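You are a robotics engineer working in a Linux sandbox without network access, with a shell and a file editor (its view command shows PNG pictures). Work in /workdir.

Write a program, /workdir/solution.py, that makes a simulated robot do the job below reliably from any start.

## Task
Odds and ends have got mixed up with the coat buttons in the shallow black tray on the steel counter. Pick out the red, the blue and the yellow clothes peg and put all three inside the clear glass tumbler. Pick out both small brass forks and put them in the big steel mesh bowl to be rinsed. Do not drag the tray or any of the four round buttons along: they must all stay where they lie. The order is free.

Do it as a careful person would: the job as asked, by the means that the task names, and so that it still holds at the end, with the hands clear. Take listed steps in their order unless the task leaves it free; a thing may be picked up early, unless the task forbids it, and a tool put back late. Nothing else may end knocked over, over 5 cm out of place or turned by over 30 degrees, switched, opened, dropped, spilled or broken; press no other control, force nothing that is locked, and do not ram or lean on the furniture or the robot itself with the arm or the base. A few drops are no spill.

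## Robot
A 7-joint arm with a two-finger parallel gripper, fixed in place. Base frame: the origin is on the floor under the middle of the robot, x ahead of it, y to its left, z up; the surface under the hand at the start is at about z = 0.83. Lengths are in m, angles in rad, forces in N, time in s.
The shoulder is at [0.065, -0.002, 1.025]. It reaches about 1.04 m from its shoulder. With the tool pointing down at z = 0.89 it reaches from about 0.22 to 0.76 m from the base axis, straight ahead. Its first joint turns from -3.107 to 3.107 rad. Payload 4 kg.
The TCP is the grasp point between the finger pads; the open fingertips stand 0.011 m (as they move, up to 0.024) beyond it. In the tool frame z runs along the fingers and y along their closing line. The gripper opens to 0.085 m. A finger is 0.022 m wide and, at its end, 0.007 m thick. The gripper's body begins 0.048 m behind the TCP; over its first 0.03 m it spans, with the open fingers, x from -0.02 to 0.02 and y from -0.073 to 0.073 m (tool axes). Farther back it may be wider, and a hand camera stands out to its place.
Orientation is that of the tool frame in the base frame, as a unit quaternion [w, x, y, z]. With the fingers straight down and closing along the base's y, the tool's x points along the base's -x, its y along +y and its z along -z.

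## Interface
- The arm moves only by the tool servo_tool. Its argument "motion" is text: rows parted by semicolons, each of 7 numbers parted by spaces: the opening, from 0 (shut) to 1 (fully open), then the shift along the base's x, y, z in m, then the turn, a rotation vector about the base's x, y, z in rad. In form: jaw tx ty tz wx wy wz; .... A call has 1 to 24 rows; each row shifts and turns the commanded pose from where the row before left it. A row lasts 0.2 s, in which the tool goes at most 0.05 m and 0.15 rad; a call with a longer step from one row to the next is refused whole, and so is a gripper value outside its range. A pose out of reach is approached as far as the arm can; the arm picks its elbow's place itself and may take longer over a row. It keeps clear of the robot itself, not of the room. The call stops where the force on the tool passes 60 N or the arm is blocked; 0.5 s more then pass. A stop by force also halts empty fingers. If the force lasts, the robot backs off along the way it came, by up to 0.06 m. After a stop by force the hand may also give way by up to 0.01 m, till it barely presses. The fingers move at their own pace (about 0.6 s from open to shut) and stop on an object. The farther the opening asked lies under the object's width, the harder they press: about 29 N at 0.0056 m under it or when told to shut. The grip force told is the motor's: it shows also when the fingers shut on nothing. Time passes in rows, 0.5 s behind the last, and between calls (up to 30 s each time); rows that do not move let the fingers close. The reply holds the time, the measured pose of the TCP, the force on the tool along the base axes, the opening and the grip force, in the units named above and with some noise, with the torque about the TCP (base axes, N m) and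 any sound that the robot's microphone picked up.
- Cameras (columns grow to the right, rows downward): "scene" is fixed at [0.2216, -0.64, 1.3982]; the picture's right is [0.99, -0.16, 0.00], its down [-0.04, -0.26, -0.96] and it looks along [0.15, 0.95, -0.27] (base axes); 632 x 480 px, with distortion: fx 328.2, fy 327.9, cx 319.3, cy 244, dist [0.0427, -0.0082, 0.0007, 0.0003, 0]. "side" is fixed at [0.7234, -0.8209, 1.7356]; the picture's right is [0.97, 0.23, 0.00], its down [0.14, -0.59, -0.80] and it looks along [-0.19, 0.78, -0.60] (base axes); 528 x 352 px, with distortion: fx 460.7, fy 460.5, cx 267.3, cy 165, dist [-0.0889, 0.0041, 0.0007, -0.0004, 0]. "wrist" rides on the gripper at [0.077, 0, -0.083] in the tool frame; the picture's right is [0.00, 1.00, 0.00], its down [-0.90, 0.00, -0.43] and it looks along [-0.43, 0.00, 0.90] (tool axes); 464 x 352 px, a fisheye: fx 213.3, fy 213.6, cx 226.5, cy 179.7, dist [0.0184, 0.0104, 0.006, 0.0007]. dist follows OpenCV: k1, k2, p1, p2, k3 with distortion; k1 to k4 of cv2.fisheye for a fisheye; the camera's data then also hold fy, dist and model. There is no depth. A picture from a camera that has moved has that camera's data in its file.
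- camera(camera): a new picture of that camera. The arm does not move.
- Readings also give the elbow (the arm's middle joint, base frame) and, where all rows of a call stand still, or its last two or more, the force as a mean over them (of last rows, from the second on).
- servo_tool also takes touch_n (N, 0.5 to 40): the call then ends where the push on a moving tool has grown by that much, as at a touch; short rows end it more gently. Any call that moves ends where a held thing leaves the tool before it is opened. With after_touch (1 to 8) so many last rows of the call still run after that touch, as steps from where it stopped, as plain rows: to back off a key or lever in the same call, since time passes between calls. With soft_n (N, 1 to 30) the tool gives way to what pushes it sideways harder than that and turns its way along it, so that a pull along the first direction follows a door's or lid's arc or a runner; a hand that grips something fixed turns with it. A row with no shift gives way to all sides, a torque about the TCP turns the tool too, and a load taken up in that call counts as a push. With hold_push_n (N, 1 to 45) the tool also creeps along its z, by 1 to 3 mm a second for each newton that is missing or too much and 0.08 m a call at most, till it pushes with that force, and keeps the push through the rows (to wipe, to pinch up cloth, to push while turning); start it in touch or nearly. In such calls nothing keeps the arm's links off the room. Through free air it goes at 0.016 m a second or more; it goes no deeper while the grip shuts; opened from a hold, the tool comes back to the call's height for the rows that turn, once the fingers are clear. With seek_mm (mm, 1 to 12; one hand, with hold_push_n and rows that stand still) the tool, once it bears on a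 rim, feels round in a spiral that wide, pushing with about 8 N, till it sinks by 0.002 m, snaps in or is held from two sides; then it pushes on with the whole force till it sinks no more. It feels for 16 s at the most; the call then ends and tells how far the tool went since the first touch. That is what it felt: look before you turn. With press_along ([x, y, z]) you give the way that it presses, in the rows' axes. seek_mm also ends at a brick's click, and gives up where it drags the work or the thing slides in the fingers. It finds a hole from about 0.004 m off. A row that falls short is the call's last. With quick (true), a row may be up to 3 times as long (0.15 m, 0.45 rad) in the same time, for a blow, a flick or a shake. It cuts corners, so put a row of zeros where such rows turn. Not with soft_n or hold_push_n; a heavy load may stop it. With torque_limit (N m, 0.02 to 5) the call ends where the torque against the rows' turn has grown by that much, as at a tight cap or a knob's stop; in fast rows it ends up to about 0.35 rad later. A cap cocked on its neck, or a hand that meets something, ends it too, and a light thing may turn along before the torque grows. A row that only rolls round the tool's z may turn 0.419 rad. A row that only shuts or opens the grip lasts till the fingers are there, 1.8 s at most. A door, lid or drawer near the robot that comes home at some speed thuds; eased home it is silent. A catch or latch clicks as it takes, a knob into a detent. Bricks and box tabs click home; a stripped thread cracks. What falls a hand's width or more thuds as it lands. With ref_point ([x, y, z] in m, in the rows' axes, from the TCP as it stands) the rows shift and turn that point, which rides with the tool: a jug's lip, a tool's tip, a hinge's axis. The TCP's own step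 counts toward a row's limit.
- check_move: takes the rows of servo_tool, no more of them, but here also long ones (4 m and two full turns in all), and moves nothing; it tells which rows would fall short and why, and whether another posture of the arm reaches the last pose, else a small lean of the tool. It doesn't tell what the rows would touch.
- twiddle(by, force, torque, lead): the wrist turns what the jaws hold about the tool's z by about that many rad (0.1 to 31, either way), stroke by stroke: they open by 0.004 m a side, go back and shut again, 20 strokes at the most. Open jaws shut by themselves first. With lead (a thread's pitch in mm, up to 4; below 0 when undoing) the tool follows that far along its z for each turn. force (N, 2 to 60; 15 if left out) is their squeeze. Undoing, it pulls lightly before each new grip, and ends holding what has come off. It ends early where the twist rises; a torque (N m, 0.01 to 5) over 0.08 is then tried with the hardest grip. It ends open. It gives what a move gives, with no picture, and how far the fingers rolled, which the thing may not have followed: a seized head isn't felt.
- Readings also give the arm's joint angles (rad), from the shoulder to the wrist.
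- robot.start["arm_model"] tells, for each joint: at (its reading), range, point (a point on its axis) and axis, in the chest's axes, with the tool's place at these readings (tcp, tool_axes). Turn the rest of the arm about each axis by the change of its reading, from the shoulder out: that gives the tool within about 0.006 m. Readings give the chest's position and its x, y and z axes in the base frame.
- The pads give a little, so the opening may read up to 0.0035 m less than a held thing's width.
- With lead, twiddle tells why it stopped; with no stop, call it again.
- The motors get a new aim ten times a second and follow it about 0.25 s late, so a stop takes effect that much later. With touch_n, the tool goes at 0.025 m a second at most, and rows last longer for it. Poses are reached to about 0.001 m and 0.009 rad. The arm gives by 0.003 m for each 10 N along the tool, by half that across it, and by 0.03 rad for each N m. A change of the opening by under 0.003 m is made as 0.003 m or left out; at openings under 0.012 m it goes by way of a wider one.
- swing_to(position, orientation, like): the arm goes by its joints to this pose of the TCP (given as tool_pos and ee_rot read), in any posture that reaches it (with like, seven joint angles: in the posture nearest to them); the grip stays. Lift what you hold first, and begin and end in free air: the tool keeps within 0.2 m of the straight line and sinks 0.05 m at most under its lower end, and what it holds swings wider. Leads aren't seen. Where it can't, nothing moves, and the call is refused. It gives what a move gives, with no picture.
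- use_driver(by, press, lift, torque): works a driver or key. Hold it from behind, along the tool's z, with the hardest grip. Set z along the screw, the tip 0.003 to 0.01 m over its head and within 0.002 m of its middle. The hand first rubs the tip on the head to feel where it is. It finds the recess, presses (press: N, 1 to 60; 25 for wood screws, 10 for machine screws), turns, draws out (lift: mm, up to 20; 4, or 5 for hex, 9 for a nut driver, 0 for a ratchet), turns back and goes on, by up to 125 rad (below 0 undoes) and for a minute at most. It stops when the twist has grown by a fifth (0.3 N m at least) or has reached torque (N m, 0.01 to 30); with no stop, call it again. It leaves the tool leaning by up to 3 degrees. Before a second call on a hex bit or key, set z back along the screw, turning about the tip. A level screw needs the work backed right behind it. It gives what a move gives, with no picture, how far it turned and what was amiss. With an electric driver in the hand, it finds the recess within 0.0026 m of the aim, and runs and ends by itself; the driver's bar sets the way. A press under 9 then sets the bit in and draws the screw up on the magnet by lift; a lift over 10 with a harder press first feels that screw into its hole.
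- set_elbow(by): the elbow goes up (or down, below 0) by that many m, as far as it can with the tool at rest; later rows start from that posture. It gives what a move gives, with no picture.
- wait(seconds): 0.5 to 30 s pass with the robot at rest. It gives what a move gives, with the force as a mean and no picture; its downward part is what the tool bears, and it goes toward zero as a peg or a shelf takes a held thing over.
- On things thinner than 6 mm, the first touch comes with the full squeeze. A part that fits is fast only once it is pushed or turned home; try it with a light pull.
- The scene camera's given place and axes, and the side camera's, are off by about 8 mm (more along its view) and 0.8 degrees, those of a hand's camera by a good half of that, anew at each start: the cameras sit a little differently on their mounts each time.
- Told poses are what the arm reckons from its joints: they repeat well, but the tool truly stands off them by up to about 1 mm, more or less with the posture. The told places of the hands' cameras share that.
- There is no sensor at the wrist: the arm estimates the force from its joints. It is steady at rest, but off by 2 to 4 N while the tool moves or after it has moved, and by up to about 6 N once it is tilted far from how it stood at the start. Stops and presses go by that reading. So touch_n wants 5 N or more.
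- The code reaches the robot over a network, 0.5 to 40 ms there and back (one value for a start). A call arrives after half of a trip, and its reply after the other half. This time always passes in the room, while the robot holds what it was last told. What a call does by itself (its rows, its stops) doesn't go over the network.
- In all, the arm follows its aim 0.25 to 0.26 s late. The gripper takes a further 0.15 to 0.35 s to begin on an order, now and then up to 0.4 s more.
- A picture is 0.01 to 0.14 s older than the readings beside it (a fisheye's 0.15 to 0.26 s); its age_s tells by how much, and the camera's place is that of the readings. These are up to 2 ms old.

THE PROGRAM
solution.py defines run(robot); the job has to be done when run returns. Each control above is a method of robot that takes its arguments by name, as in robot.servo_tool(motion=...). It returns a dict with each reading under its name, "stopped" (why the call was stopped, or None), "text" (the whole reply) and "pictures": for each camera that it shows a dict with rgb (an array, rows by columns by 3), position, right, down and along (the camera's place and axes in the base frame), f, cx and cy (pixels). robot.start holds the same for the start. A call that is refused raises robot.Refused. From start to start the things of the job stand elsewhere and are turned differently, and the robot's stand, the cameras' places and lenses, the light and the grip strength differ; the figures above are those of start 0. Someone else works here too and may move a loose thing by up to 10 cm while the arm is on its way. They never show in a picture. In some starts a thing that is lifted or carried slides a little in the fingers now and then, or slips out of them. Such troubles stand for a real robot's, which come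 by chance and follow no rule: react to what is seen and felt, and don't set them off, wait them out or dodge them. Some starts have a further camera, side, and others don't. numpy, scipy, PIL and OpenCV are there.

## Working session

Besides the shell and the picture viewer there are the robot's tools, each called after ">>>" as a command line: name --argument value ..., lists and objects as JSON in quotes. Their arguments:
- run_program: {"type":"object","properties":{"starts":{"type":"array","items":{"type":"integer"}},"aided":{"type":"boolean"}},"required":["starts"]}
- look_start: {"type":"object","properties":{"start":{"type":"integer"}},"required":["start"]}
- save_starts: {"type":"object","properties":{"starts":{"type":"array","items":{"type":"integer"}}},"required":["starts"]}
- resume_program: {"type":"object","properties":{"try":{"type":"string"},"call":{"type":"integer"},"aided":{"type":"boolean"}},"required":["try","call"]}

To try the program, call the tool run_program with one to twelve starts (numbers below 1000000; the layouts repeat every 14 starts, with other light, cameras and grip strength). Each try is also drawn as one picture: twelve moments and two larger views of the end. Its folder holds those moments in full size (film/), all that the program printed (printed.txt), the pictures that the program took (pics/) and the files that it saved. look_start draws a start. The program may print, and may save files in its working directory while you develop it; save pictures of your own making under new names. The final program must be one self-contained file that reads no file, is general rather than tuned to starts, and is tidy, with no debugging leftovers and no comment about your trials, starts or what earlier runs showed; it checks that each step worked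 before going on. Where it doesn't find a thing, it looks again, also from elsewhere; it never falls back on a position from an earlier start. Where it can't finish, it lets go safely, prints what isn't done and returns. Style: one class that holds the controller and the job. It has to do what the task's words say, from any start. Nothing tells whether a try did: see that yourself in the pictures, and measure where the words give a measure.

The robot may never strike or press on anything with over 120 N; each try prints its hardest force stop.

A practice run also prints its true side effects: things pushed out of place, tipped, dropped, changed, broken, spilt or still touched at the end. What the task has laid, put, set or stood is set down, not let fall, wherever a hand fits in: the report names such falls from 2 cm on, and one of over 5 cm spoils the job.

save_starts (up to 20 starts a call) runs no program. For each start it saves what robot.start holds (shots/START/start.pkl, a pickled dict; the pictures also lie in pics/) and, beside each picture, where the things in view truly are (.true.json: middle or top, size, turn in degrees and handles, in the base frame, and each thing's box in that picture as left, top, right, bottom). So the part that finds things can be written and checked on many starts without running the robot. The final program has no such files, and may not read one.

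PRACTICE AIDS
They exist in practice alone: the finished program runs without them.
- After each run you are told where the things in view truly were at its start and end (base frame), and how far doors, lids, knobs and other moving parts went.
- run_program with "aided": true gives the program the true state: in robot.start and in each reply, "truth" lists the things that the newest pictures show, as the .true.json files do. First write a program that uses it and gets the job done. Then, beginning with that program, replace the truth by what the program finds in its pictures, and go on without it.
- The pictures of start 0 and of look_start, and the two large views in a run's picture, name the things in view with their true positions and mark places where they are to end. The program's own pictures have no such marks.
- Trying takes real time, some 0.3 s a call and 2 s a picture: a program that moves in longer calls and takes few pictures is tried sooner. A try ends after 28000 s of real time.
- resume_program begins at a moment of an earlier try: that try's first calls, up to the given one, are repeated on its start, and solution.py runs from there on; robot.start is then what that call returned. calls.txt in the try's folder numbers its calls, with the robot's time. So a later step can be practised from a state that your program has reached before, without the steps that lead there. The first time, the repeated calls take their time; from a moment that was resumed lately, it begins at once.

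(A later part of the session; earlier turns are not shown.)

View /workdir/dev/m_scene.png

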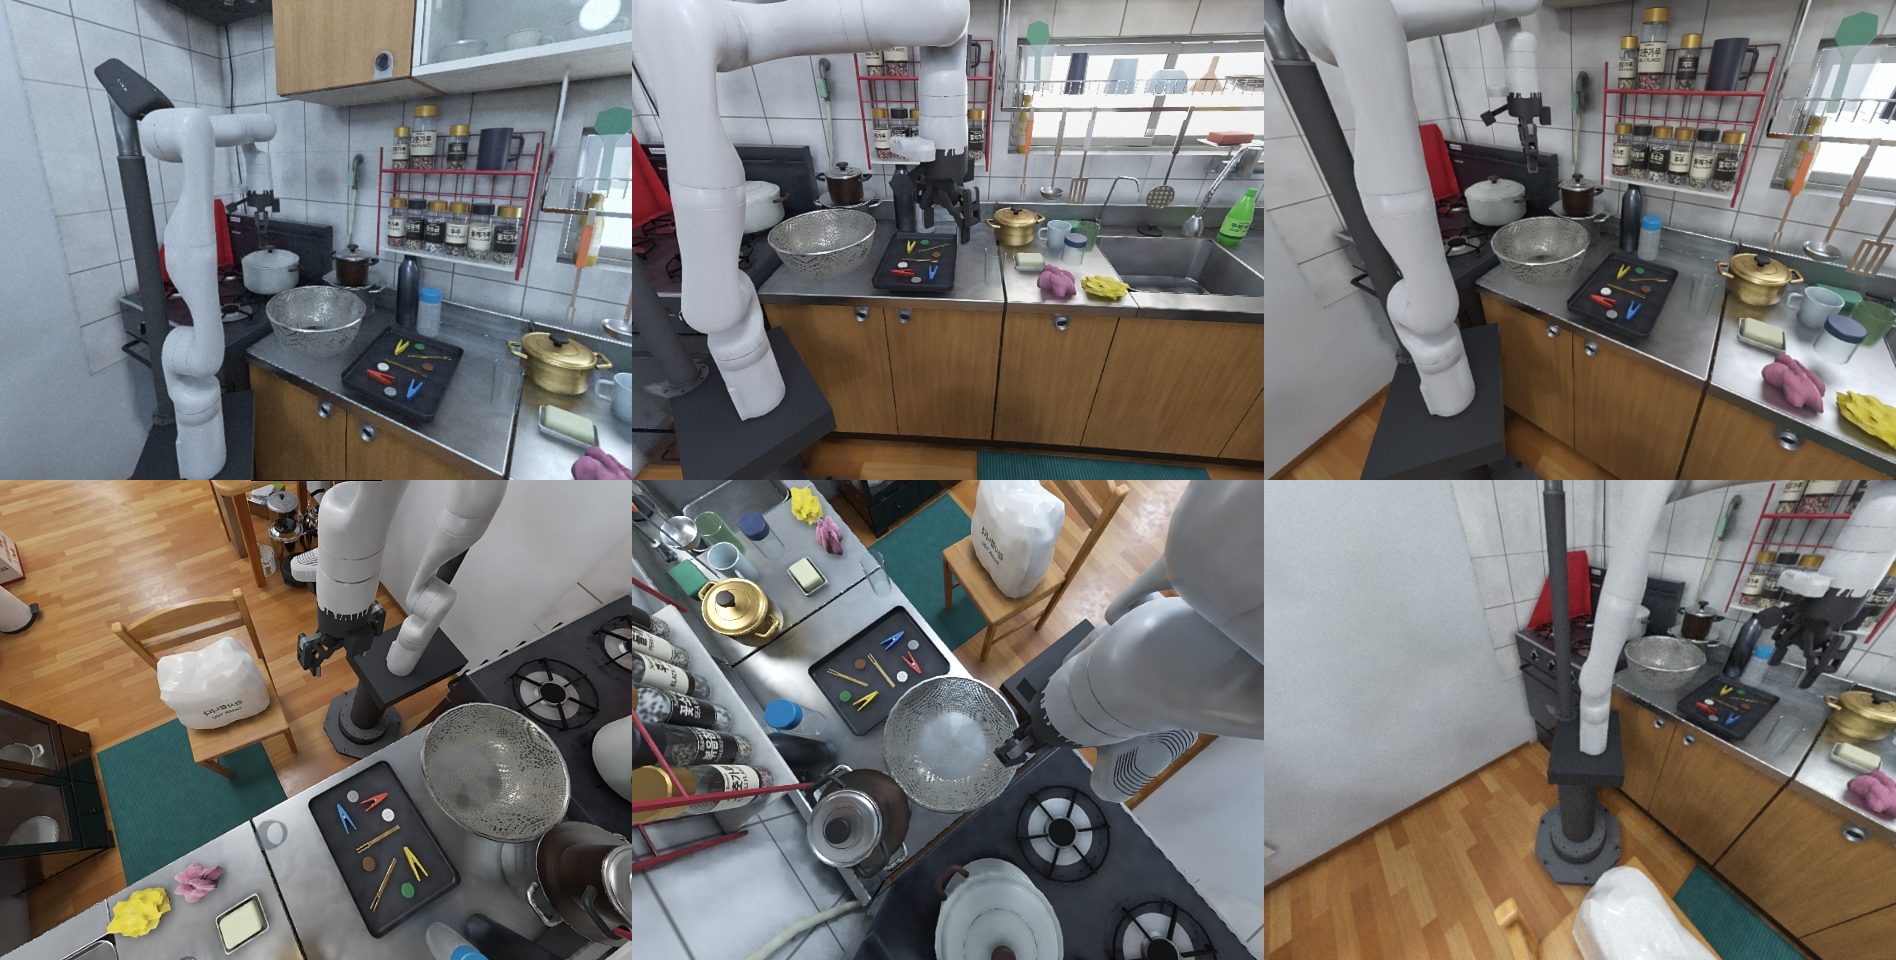

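View /workdir/dev/m_wrist.png

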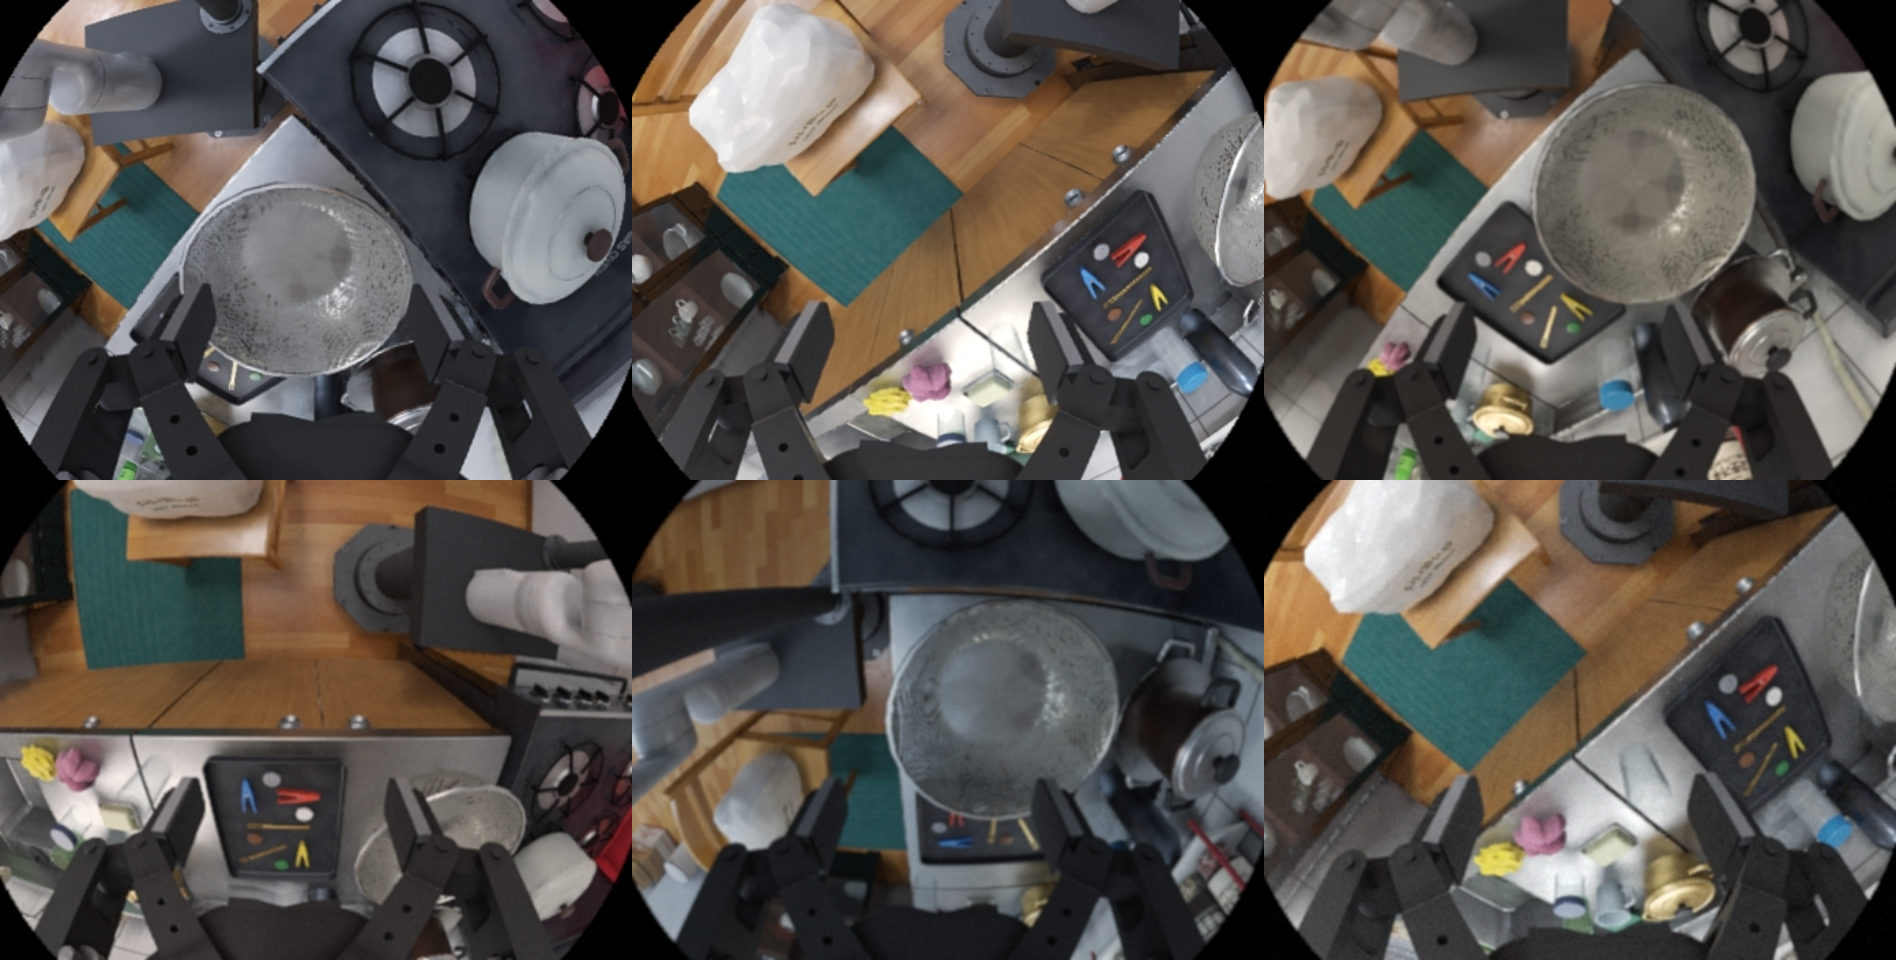

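View /workdir/dev/m_side.png

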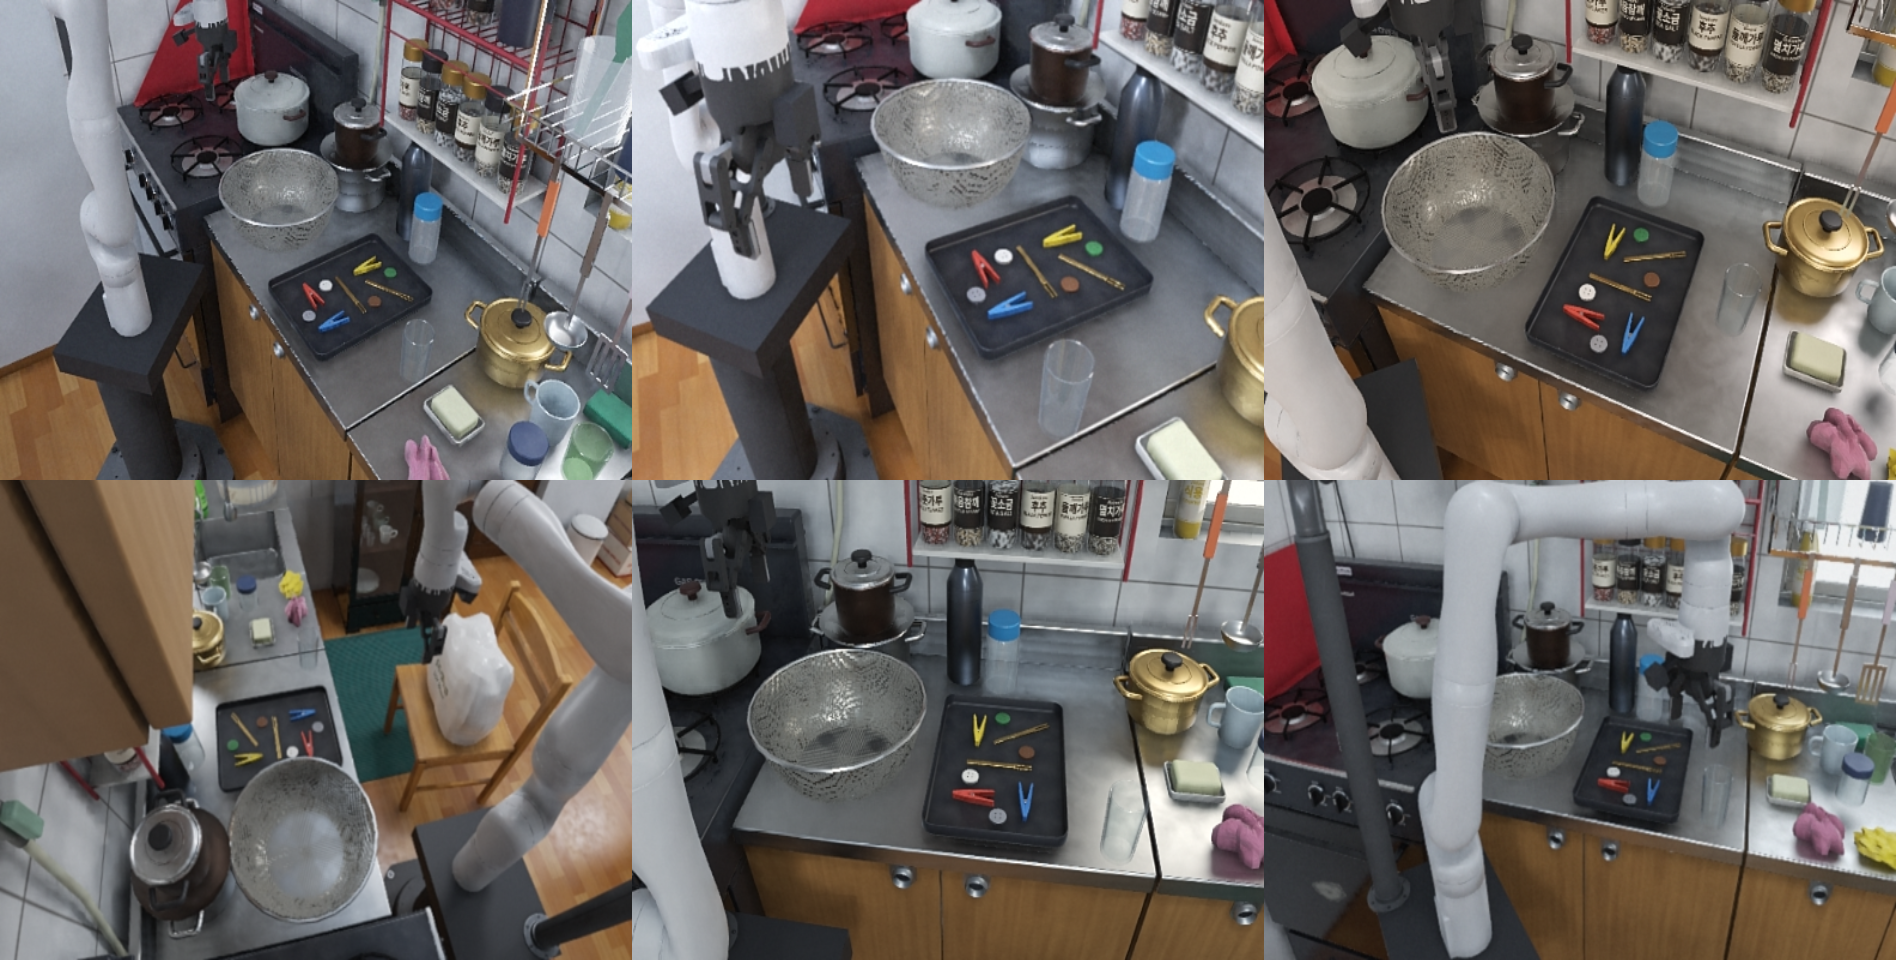

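```bash
cd /workdir; python3 -c "
import cv2,numpy as np
im=cv2.imread('shots/1/pics/000_side.png')
a=cv2.resize(im[130:340,230:460],None,fx=5,fy=5,interpolation=cv2.INTER_CUBIC)
cv2.imwrite('dev/z1.png',a)
im=cv2.imread('shots/3/pics/000_scene.png')
a=cv2.resize(im[200:480,200:600],None,fx=4,fy=4,interpolation=cv2.INTER_CUBIC)
cv2.imwrite('dev/z2.png',a)
for c in ['scene','side','wrist']:
    ims=[]
    for s in range(6,18):
        im=cv2.imread(f'shots/{s}/pics/000_{c}.png')
        ims.append(cv2.resize(im,(480,364)))
    cv2.imwrite(f'dev/m_{c}.png',np.vstack([np.hstack(ims[i:i+4]) for i in (0,4,8)]))
"
```

```text
(no output)
```

View /workdir/dev/z1.png

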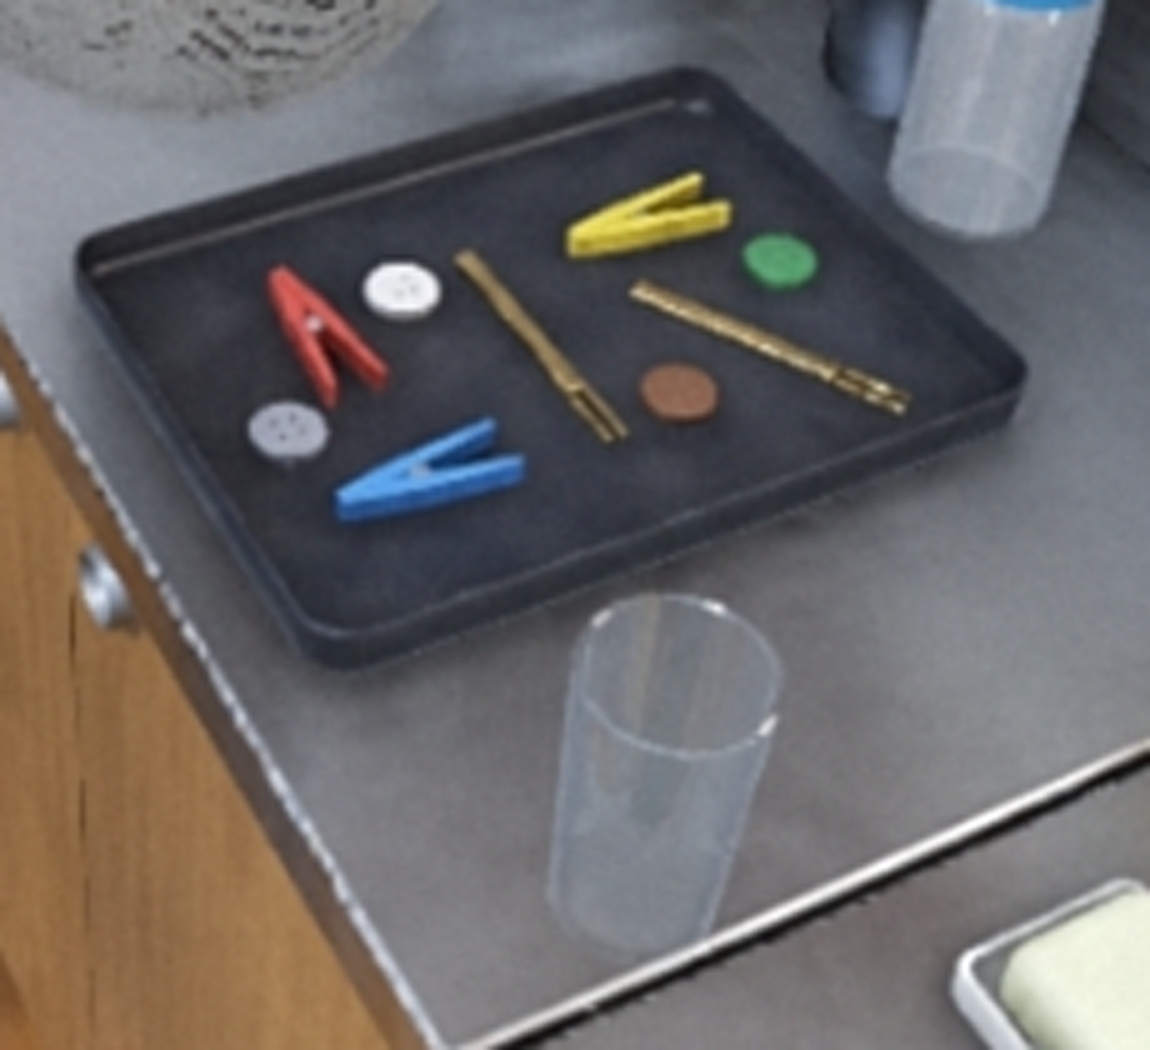

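View /workdir/dev/m_scene.png

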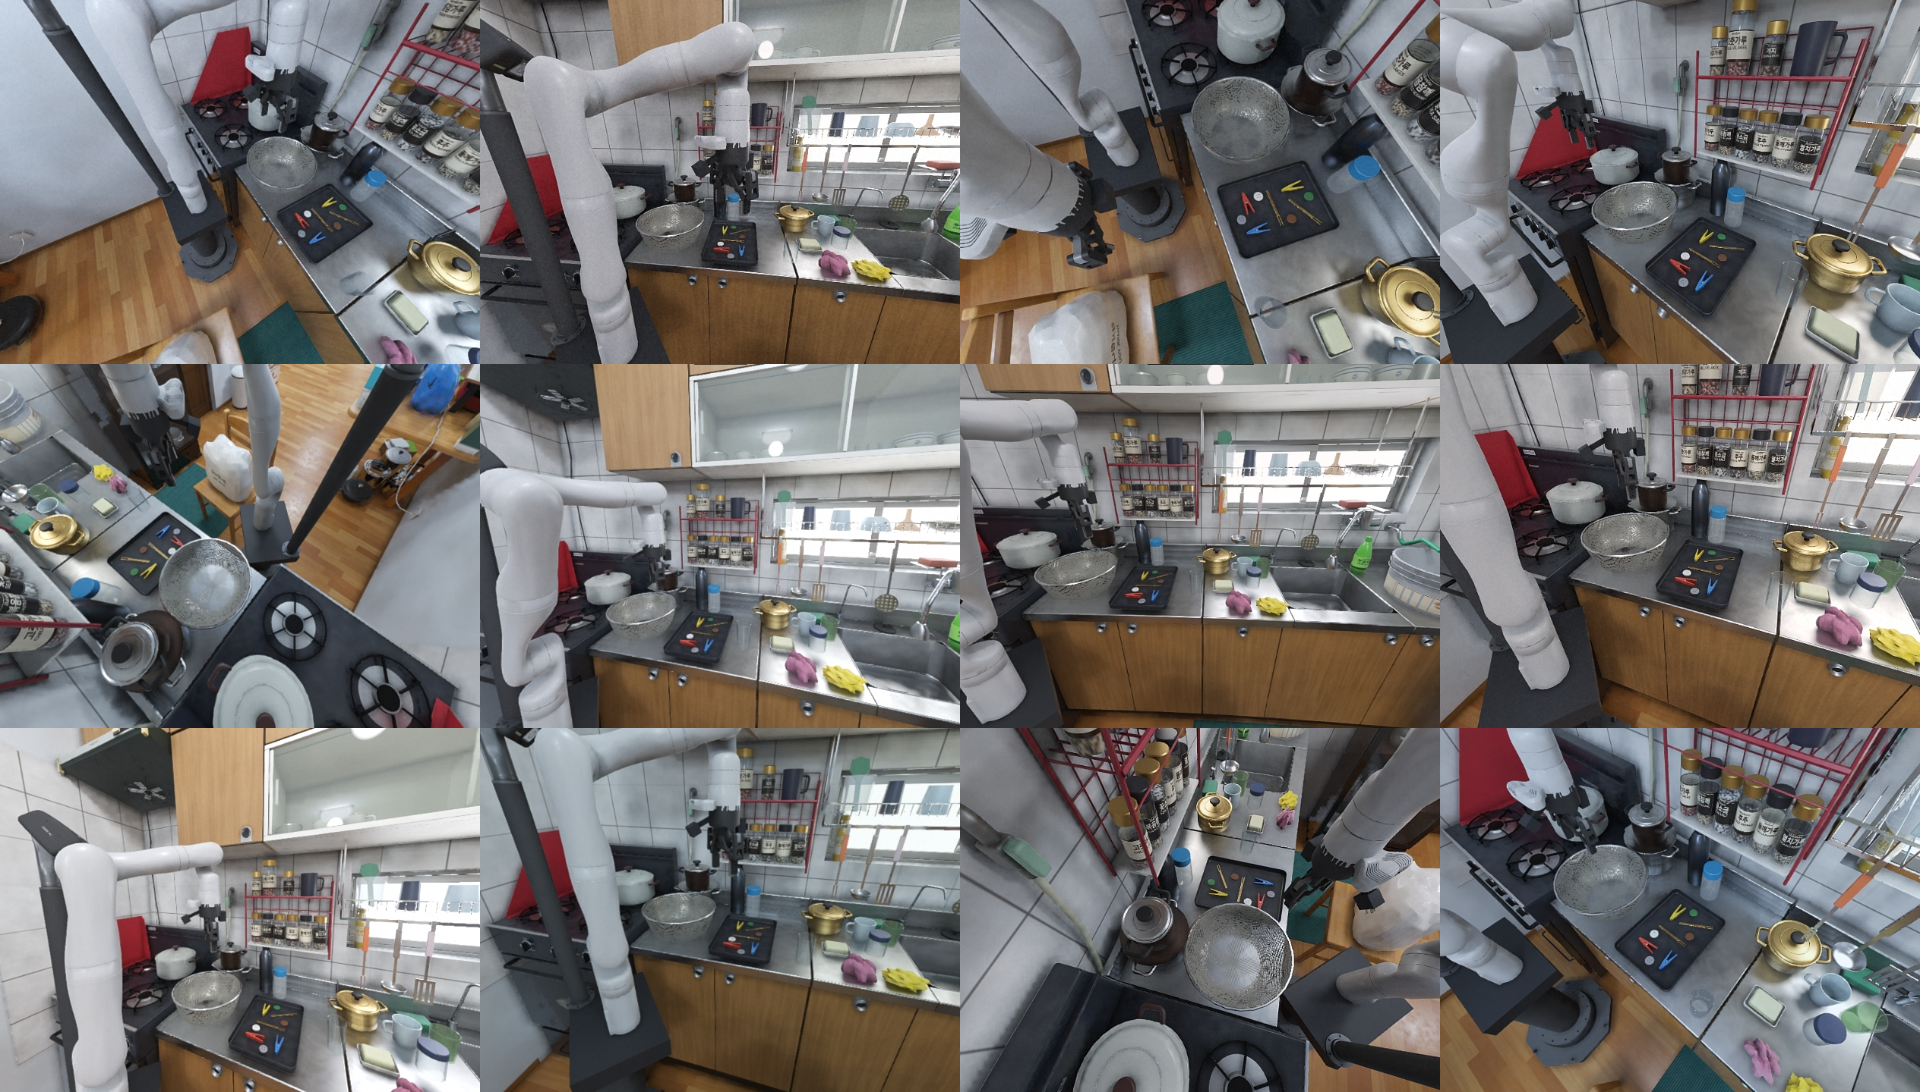

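View /workdir/dev/m_wrist.png

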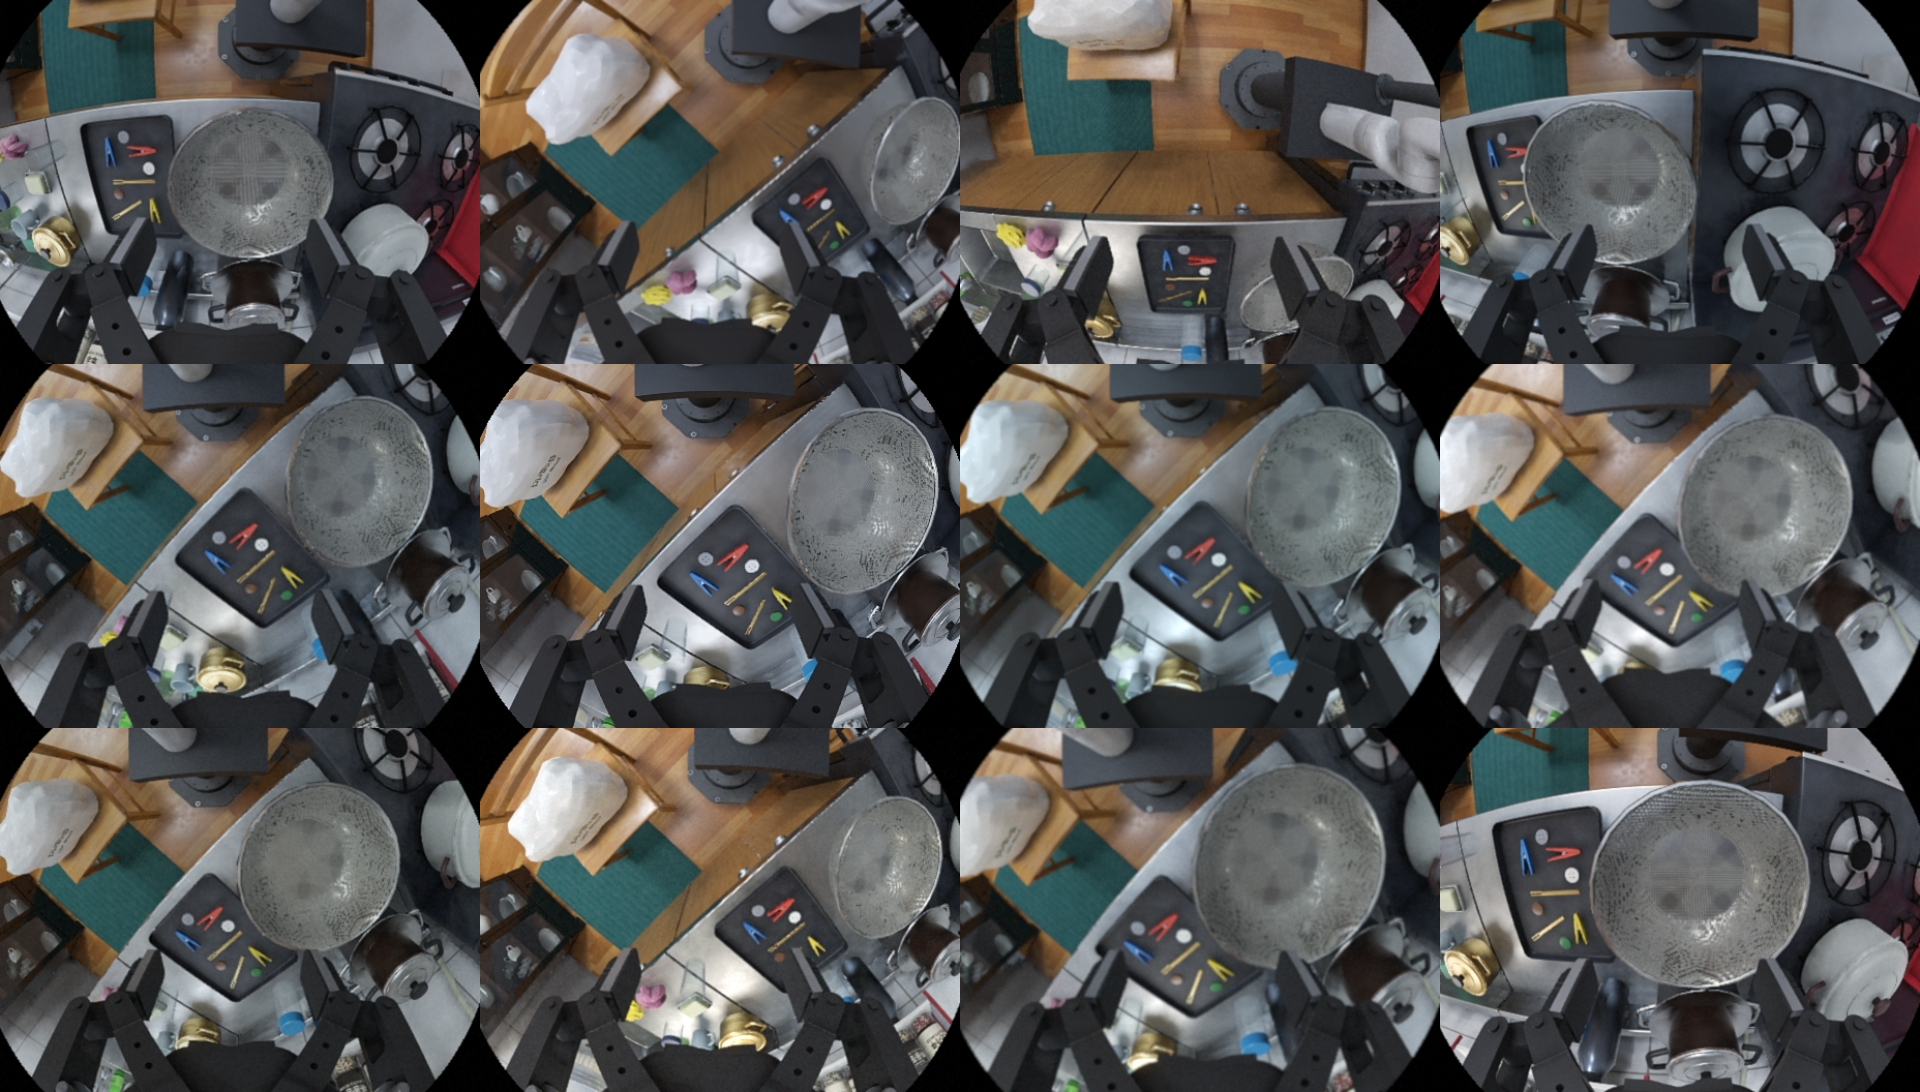

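```bash
cd /workdir; cat > solution.py <<'EOF'
import numpy as np, cv2, pickle, os, time
from scipy.spatial.transform import Rotation as Rot

def pose(r):
    return np.array(r['tool_pos']), Rot.from_quat(np.roll(r['ee_rot'],-1)).as_matrix()
def ori(h, tilt=0.0):
    d=np.array([np.cos(h),np.sin(h),0]); Z=np.array([0,0,1.])
    z=np.sin(tilt)*d-np.cos(tilt)*Z; x=np.cos(tilt)*d+np.sin(tilt)*Z
    return np.column_stack([x,np.cross(z,x),z])
class X:
    def __init__(s,robot):
        s.r=robot; s.last=robot.start; s.jaw=1.0; s.log=[]
    def rows(s,p,R,step=0.045,turn=0.14):
        p0,R0=pose(s.last)
        w=Rot.from_matrix(R@R0.T).as_rotvec(); d=p-p0
        n=int(max(1,np.ceil(np.linalg.norm(d)/step),np.ceil(np.linalg.norm(w)/turn)))
        return [[s.jaw,*(d/n),*(w/n)]]*n
    def go(s,p,R,**k):
        rows=s.rows(np.array(p),R)
        for i in range(0,len(rows),24):
            m=';'.join(' '.join('%.5f'%v for v in r) for r in rows[i:i+24])
            c=s.r.check_move(motion=m); print('CHECK',c)
            s.last=s.r.servo_tool(motion=m,**k)
            print(s.last['text'],list(s.last['pictures']))
        p1,R1=pose(s.last)
        print('err',p1-p,Rot.from_matrix(R1@R.T).as_rotvec())
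    def pic(s,tag,cam='wrist'):
        r=s.r.camera(camera=cam); s.log.append((tag,r)); return r
def run(robot):
    print(os.getcwd(), os.listdir('.'), os.path.exists('/workdir/dev'), dir(robot))
    x=X(robot)
    T={t['name']:t for t in robot.start['truth']} if isinstance(robot.start['truth'],list) else robot.start['truth']
    print(T)
    g=np.array(T['glass tumbler']['centre']); b=np.array(T['mesh rinsing bowl']['centre'])
    c=(np.array(T['red clothes peg']['centre'])+np.array(T['yellow clothes peg']['centre'])+np.array(T['blue clothes peg']['centre']))/3
    h=np.radians(135)
    x.go([c[0],c[1],1.1],ori(np.pi*0.9))
    x.pic('a')
    x.go([c[0],c[1],1.0],ori(h))
    x.pic('b')
    x.go([c[0],c[1],1.0],ori(np.radians(45)))
    x.pic('c')
    x.go([c[0],c[1],0.93],ori(np.radians(45)))
    x.pic('d')
    p=np.array(T['blue clothes peg']['centre'])
    x.go([p[0],p[1],0.89],ori(np.radians(45)))
    x.pic('e'); x.pic('e','side'); x.pic('e','scene')
    x.go([p[0],p[1],1.05],ori(np.radians(45)))
    x.go([g[0]-.05,g[1]-.05,1.05],ori(np.radians(45)))
    x.pic('f')
    x.go([g[0]-.05,g[1]-.05,0.99],ori(np.radians(45)))
    x.pic('g')
    x.go([g[0]-.1,g[1]-.1,0.99],ori(np.radians(45),0.8))
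    x.pic('h'); x.pic('h','side'); x.pic('h','scene')
    pickle.dump(x.log,open('log.pkl','wb'))
EOF
```

```text
(no output)
```

>>> run_program --starts '[1]' --aided true

```text
start 1: the program ran to its end; ended at 12 s after 30 calls; force stops 0; side effects: none; picture: runs/002_start1/film.png
truly, at the start (base frame, m): red clothes peg middle [0.494, 0.077, 0.839], turned -45.0 degrees; glass tumbler middle [0.675, -0.13, 0.885], turned 123.0 degrees; blue clothes peg middle [0.567, 0.013, 0.839], turned 45.0 degrees; yellow clothes peg middle [0.613, 0.194, 0.839], turned 45.0 degrees; brass fruit fork middle [0.672, 0.142, 0.836], turned -15.0 degrees; mesh rinsing bowl middle [0.364, 0.294, 0.893], turned -45.0 degrees; brass fruit fork middle [0.583, 0.11, 0.836], turned -45.0 degrees; grey coat button middle [0.506, 0.025, 0.837], turned -45.0 degrees; white coat button middle [0.523, 0.12, 0.837], turned -45.0 degrees; brown coat button middle [0.643, 0.099, 0.837], turned -45.0 degrees; green coat button middle [0.668, 0.195, 0.837], turned -45.0 degrees; blue clothes peg one arm middle [0.557, 0.021, 0.839], turned to -0.0 degrees (shut 0.0, open 24.0)
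truly, at the end (base frame, m): red clothes peg middle [0.494, 0.077, 0.839], turned -45.0 degrees; glass tumbler middle [0.675, -0.13, 0.885], turned 123.0 degrees; blue clothes peg middle [0.567, 0.013, 0.839], turned 45.0 degrees; yellow clothes peg middle [0.613, 0.194, 0.839], turned 45.0 degrees; brass fruit fork middle [0.672, 0.142, 0.836], turned -15.0 degrees; mesh rinsing bowl middle [0.364, 0.294, 0.893], turned -45.0 degrees; brass fruit fork middle [0.583, 0.11, 0.836], turned -45.0 degrees; grey coat button middle [0.506, 0.025, 0.837], turned -45.0 degrees; white coat button middle [0.523, 0.12, 0.837], turned -45.0 degrees; brown coat button middle [0.643, 0.099, 0.837], turned -45.0 degrees; green coat button middle [0.668, 0.195, 0.837], turned -45.0 degrees; red clothes peg one arm middle [0.502, 0.087, 0.839], turned to -0.0 degrees (shut 0.0, open 24.0); blue clothes peg one arm middle [0.557, 0.021, 0.839], turned to -0.0 degrees (shut 0.0, open 24.0); baking tray middle [0.583, 0.11, 0.842], turned 45.0 degrees; yellow clothes peg one arm middle [0.603, 0.201, 0.839], turned to -0.0 degrees (shut 0.0, open 24.0); blue lidded jar cap middle [0.739, 0.28, 0.965], turned -45.0 degrees
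truly, parts that move: blue clothes peg one arm turns from 0 (shut) to 24 (open) degrees: -0 at the start, -0 to -0 on the way, -0 at the end; red clothes peg one arm turns from 0 (shut) to 24 (open) degrees: -0 at the start, -0 to -0 on the way, -0 at the end; yellow clothes peg one arm turns from 0 (shut) to 24 (open) degrees: -0 at the start, -0 to -0 on the way, -0 at the end
e': [0.672, 0.142, 0.836], 'size': [0.12, 0.01, 0.004], 'yaw': -15.0, 'tilt': 0, 'foot_top_z': [0.834, 0.838]}, {'name': 'mesh rinsing bowl', 'centre': [0.364, 0.294, 0.893], 'size': [0.3, 0.3, 0.126], 'yaw': -45.0, 'tilt': 0, 'foot_top_z': [0.83, 0.956]}, {'name': 'brass fruit fork', 'centre': [0.583, 0.11, 0.836], 'size': [0.12, 0.01, 0.004], 'yaw': -45.0, 'tilt': 0, 'foot_top_z': [0.834, 0.838]}, {'name': 'grey coat button', 'centre': [0.506, 0.025, 0.837], 'size': [0.03, 0.03, 0.006], 'yaw': -45.0, 'tilt': 0, 'foot_top_z': [0.834, 0.84]}, {'name': 'white coat button', 'centre': [0.523, 0.12, 0.837], 'size': [0.03, 0.03, 0.006], 'yaw': -45.0, 'tilt': 0, 'foot_top_z': [0.834, 0.84]}, {'name': 'brown coat button', 'centre': [0.643, 0.099, 0.837], 'size': [0.03, 0.03, 0.006], 'yaw': -45.0, 'tilt': 0, 'foot_top_z': [0.834, 0.84]}, {'name': 'green coat button', 'centre': [0.668, 0.195, 0.837], 'size': [0.03, 0.03, 0.006], 'yaw': -45.0, 'tilt': 0, 'foot_top_z': [0.834, 0.84]}, {'name': 'red clothes peg one arm', 'centre': [0.502, 0.087, 0.839], 'moves': 'turns', 'axis': [0.0, 0.0, -1.0], 'pivot': [0.497, 0.083, 0.839], 'now': -0.0, 'shut_open': [0.0, 24.0]}, {'name': 'baking tray', 'centre': [0.583, 0.11, 0.842], 'size': [0.32, 0.24, 0.025], 'yaw': 45.0, 'tilt': 0, 'foot_top_z': [0.83, 0.855]}, {'name': 'blue clothes peg one arm', 'centre': [0.557, 0.021, 0.839], 'moves': 'turns', 'axis': [0.0, 0.0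, -1.0], 'pivot': [0.561, 0.016, 0.839], 'now': -0.0, 'shut_open': [0.0, 24.0]}, {'name': 'yellow clothes peg one arm', 'centre': [0.603, 0.201, 0.839], 'moves': 'turns', 'axis': [0.0, 0.0, -1.0], 'pivot': [0.607, 0.197, 0.839], 'now': -0.0, 'shut_open': [0.0, 24.0]}, {'name': 'blue lidded jar cap', 'centre': [0.739, 0.28, 0.965], 'size': [0.066, 0.063, 0.03], 'yaw': -45.0, 'tilt': 0, 'foot_top_z': [0.95, 0.98]}], 'pictures': {}}
t: 11.5
tool_pos: [0.5536, 0.0796, 1.041]
ee_rot: [0.009, 0.311, 0.95, 0.01]
wrist_force: [-1.2, 1.6, 0.6]
wrist_torque: [-0.37, -0.23, 0.04]
gripper_width: 0.0852
grip_force: 0.0
joint angles: [0.796, 1.105, 1.995, 1.321, -1.199, 2.049, -3.06]
elbow: [0.3353, 0.2601, 1.2091]
out of reach, approached as far as the arm can: row 1 (row 1: joint 6, 7 at its end (1 is at the shoulder); short by 0.018 m and 0.105 rad)
joints allow a turn about the tool's z of: [0.0, -6.283]
chest position: [-0.0001, 0.0, 1.0247]
chest axes: [[1.0, 0.0, 0.0], [0.0, 1.0, 0.0], [0.0, 0.0, 1.0]] []
err [-0.0214  0.3096  0.051 ] [-0.90891947 -0.09584493  1.60818801]
```

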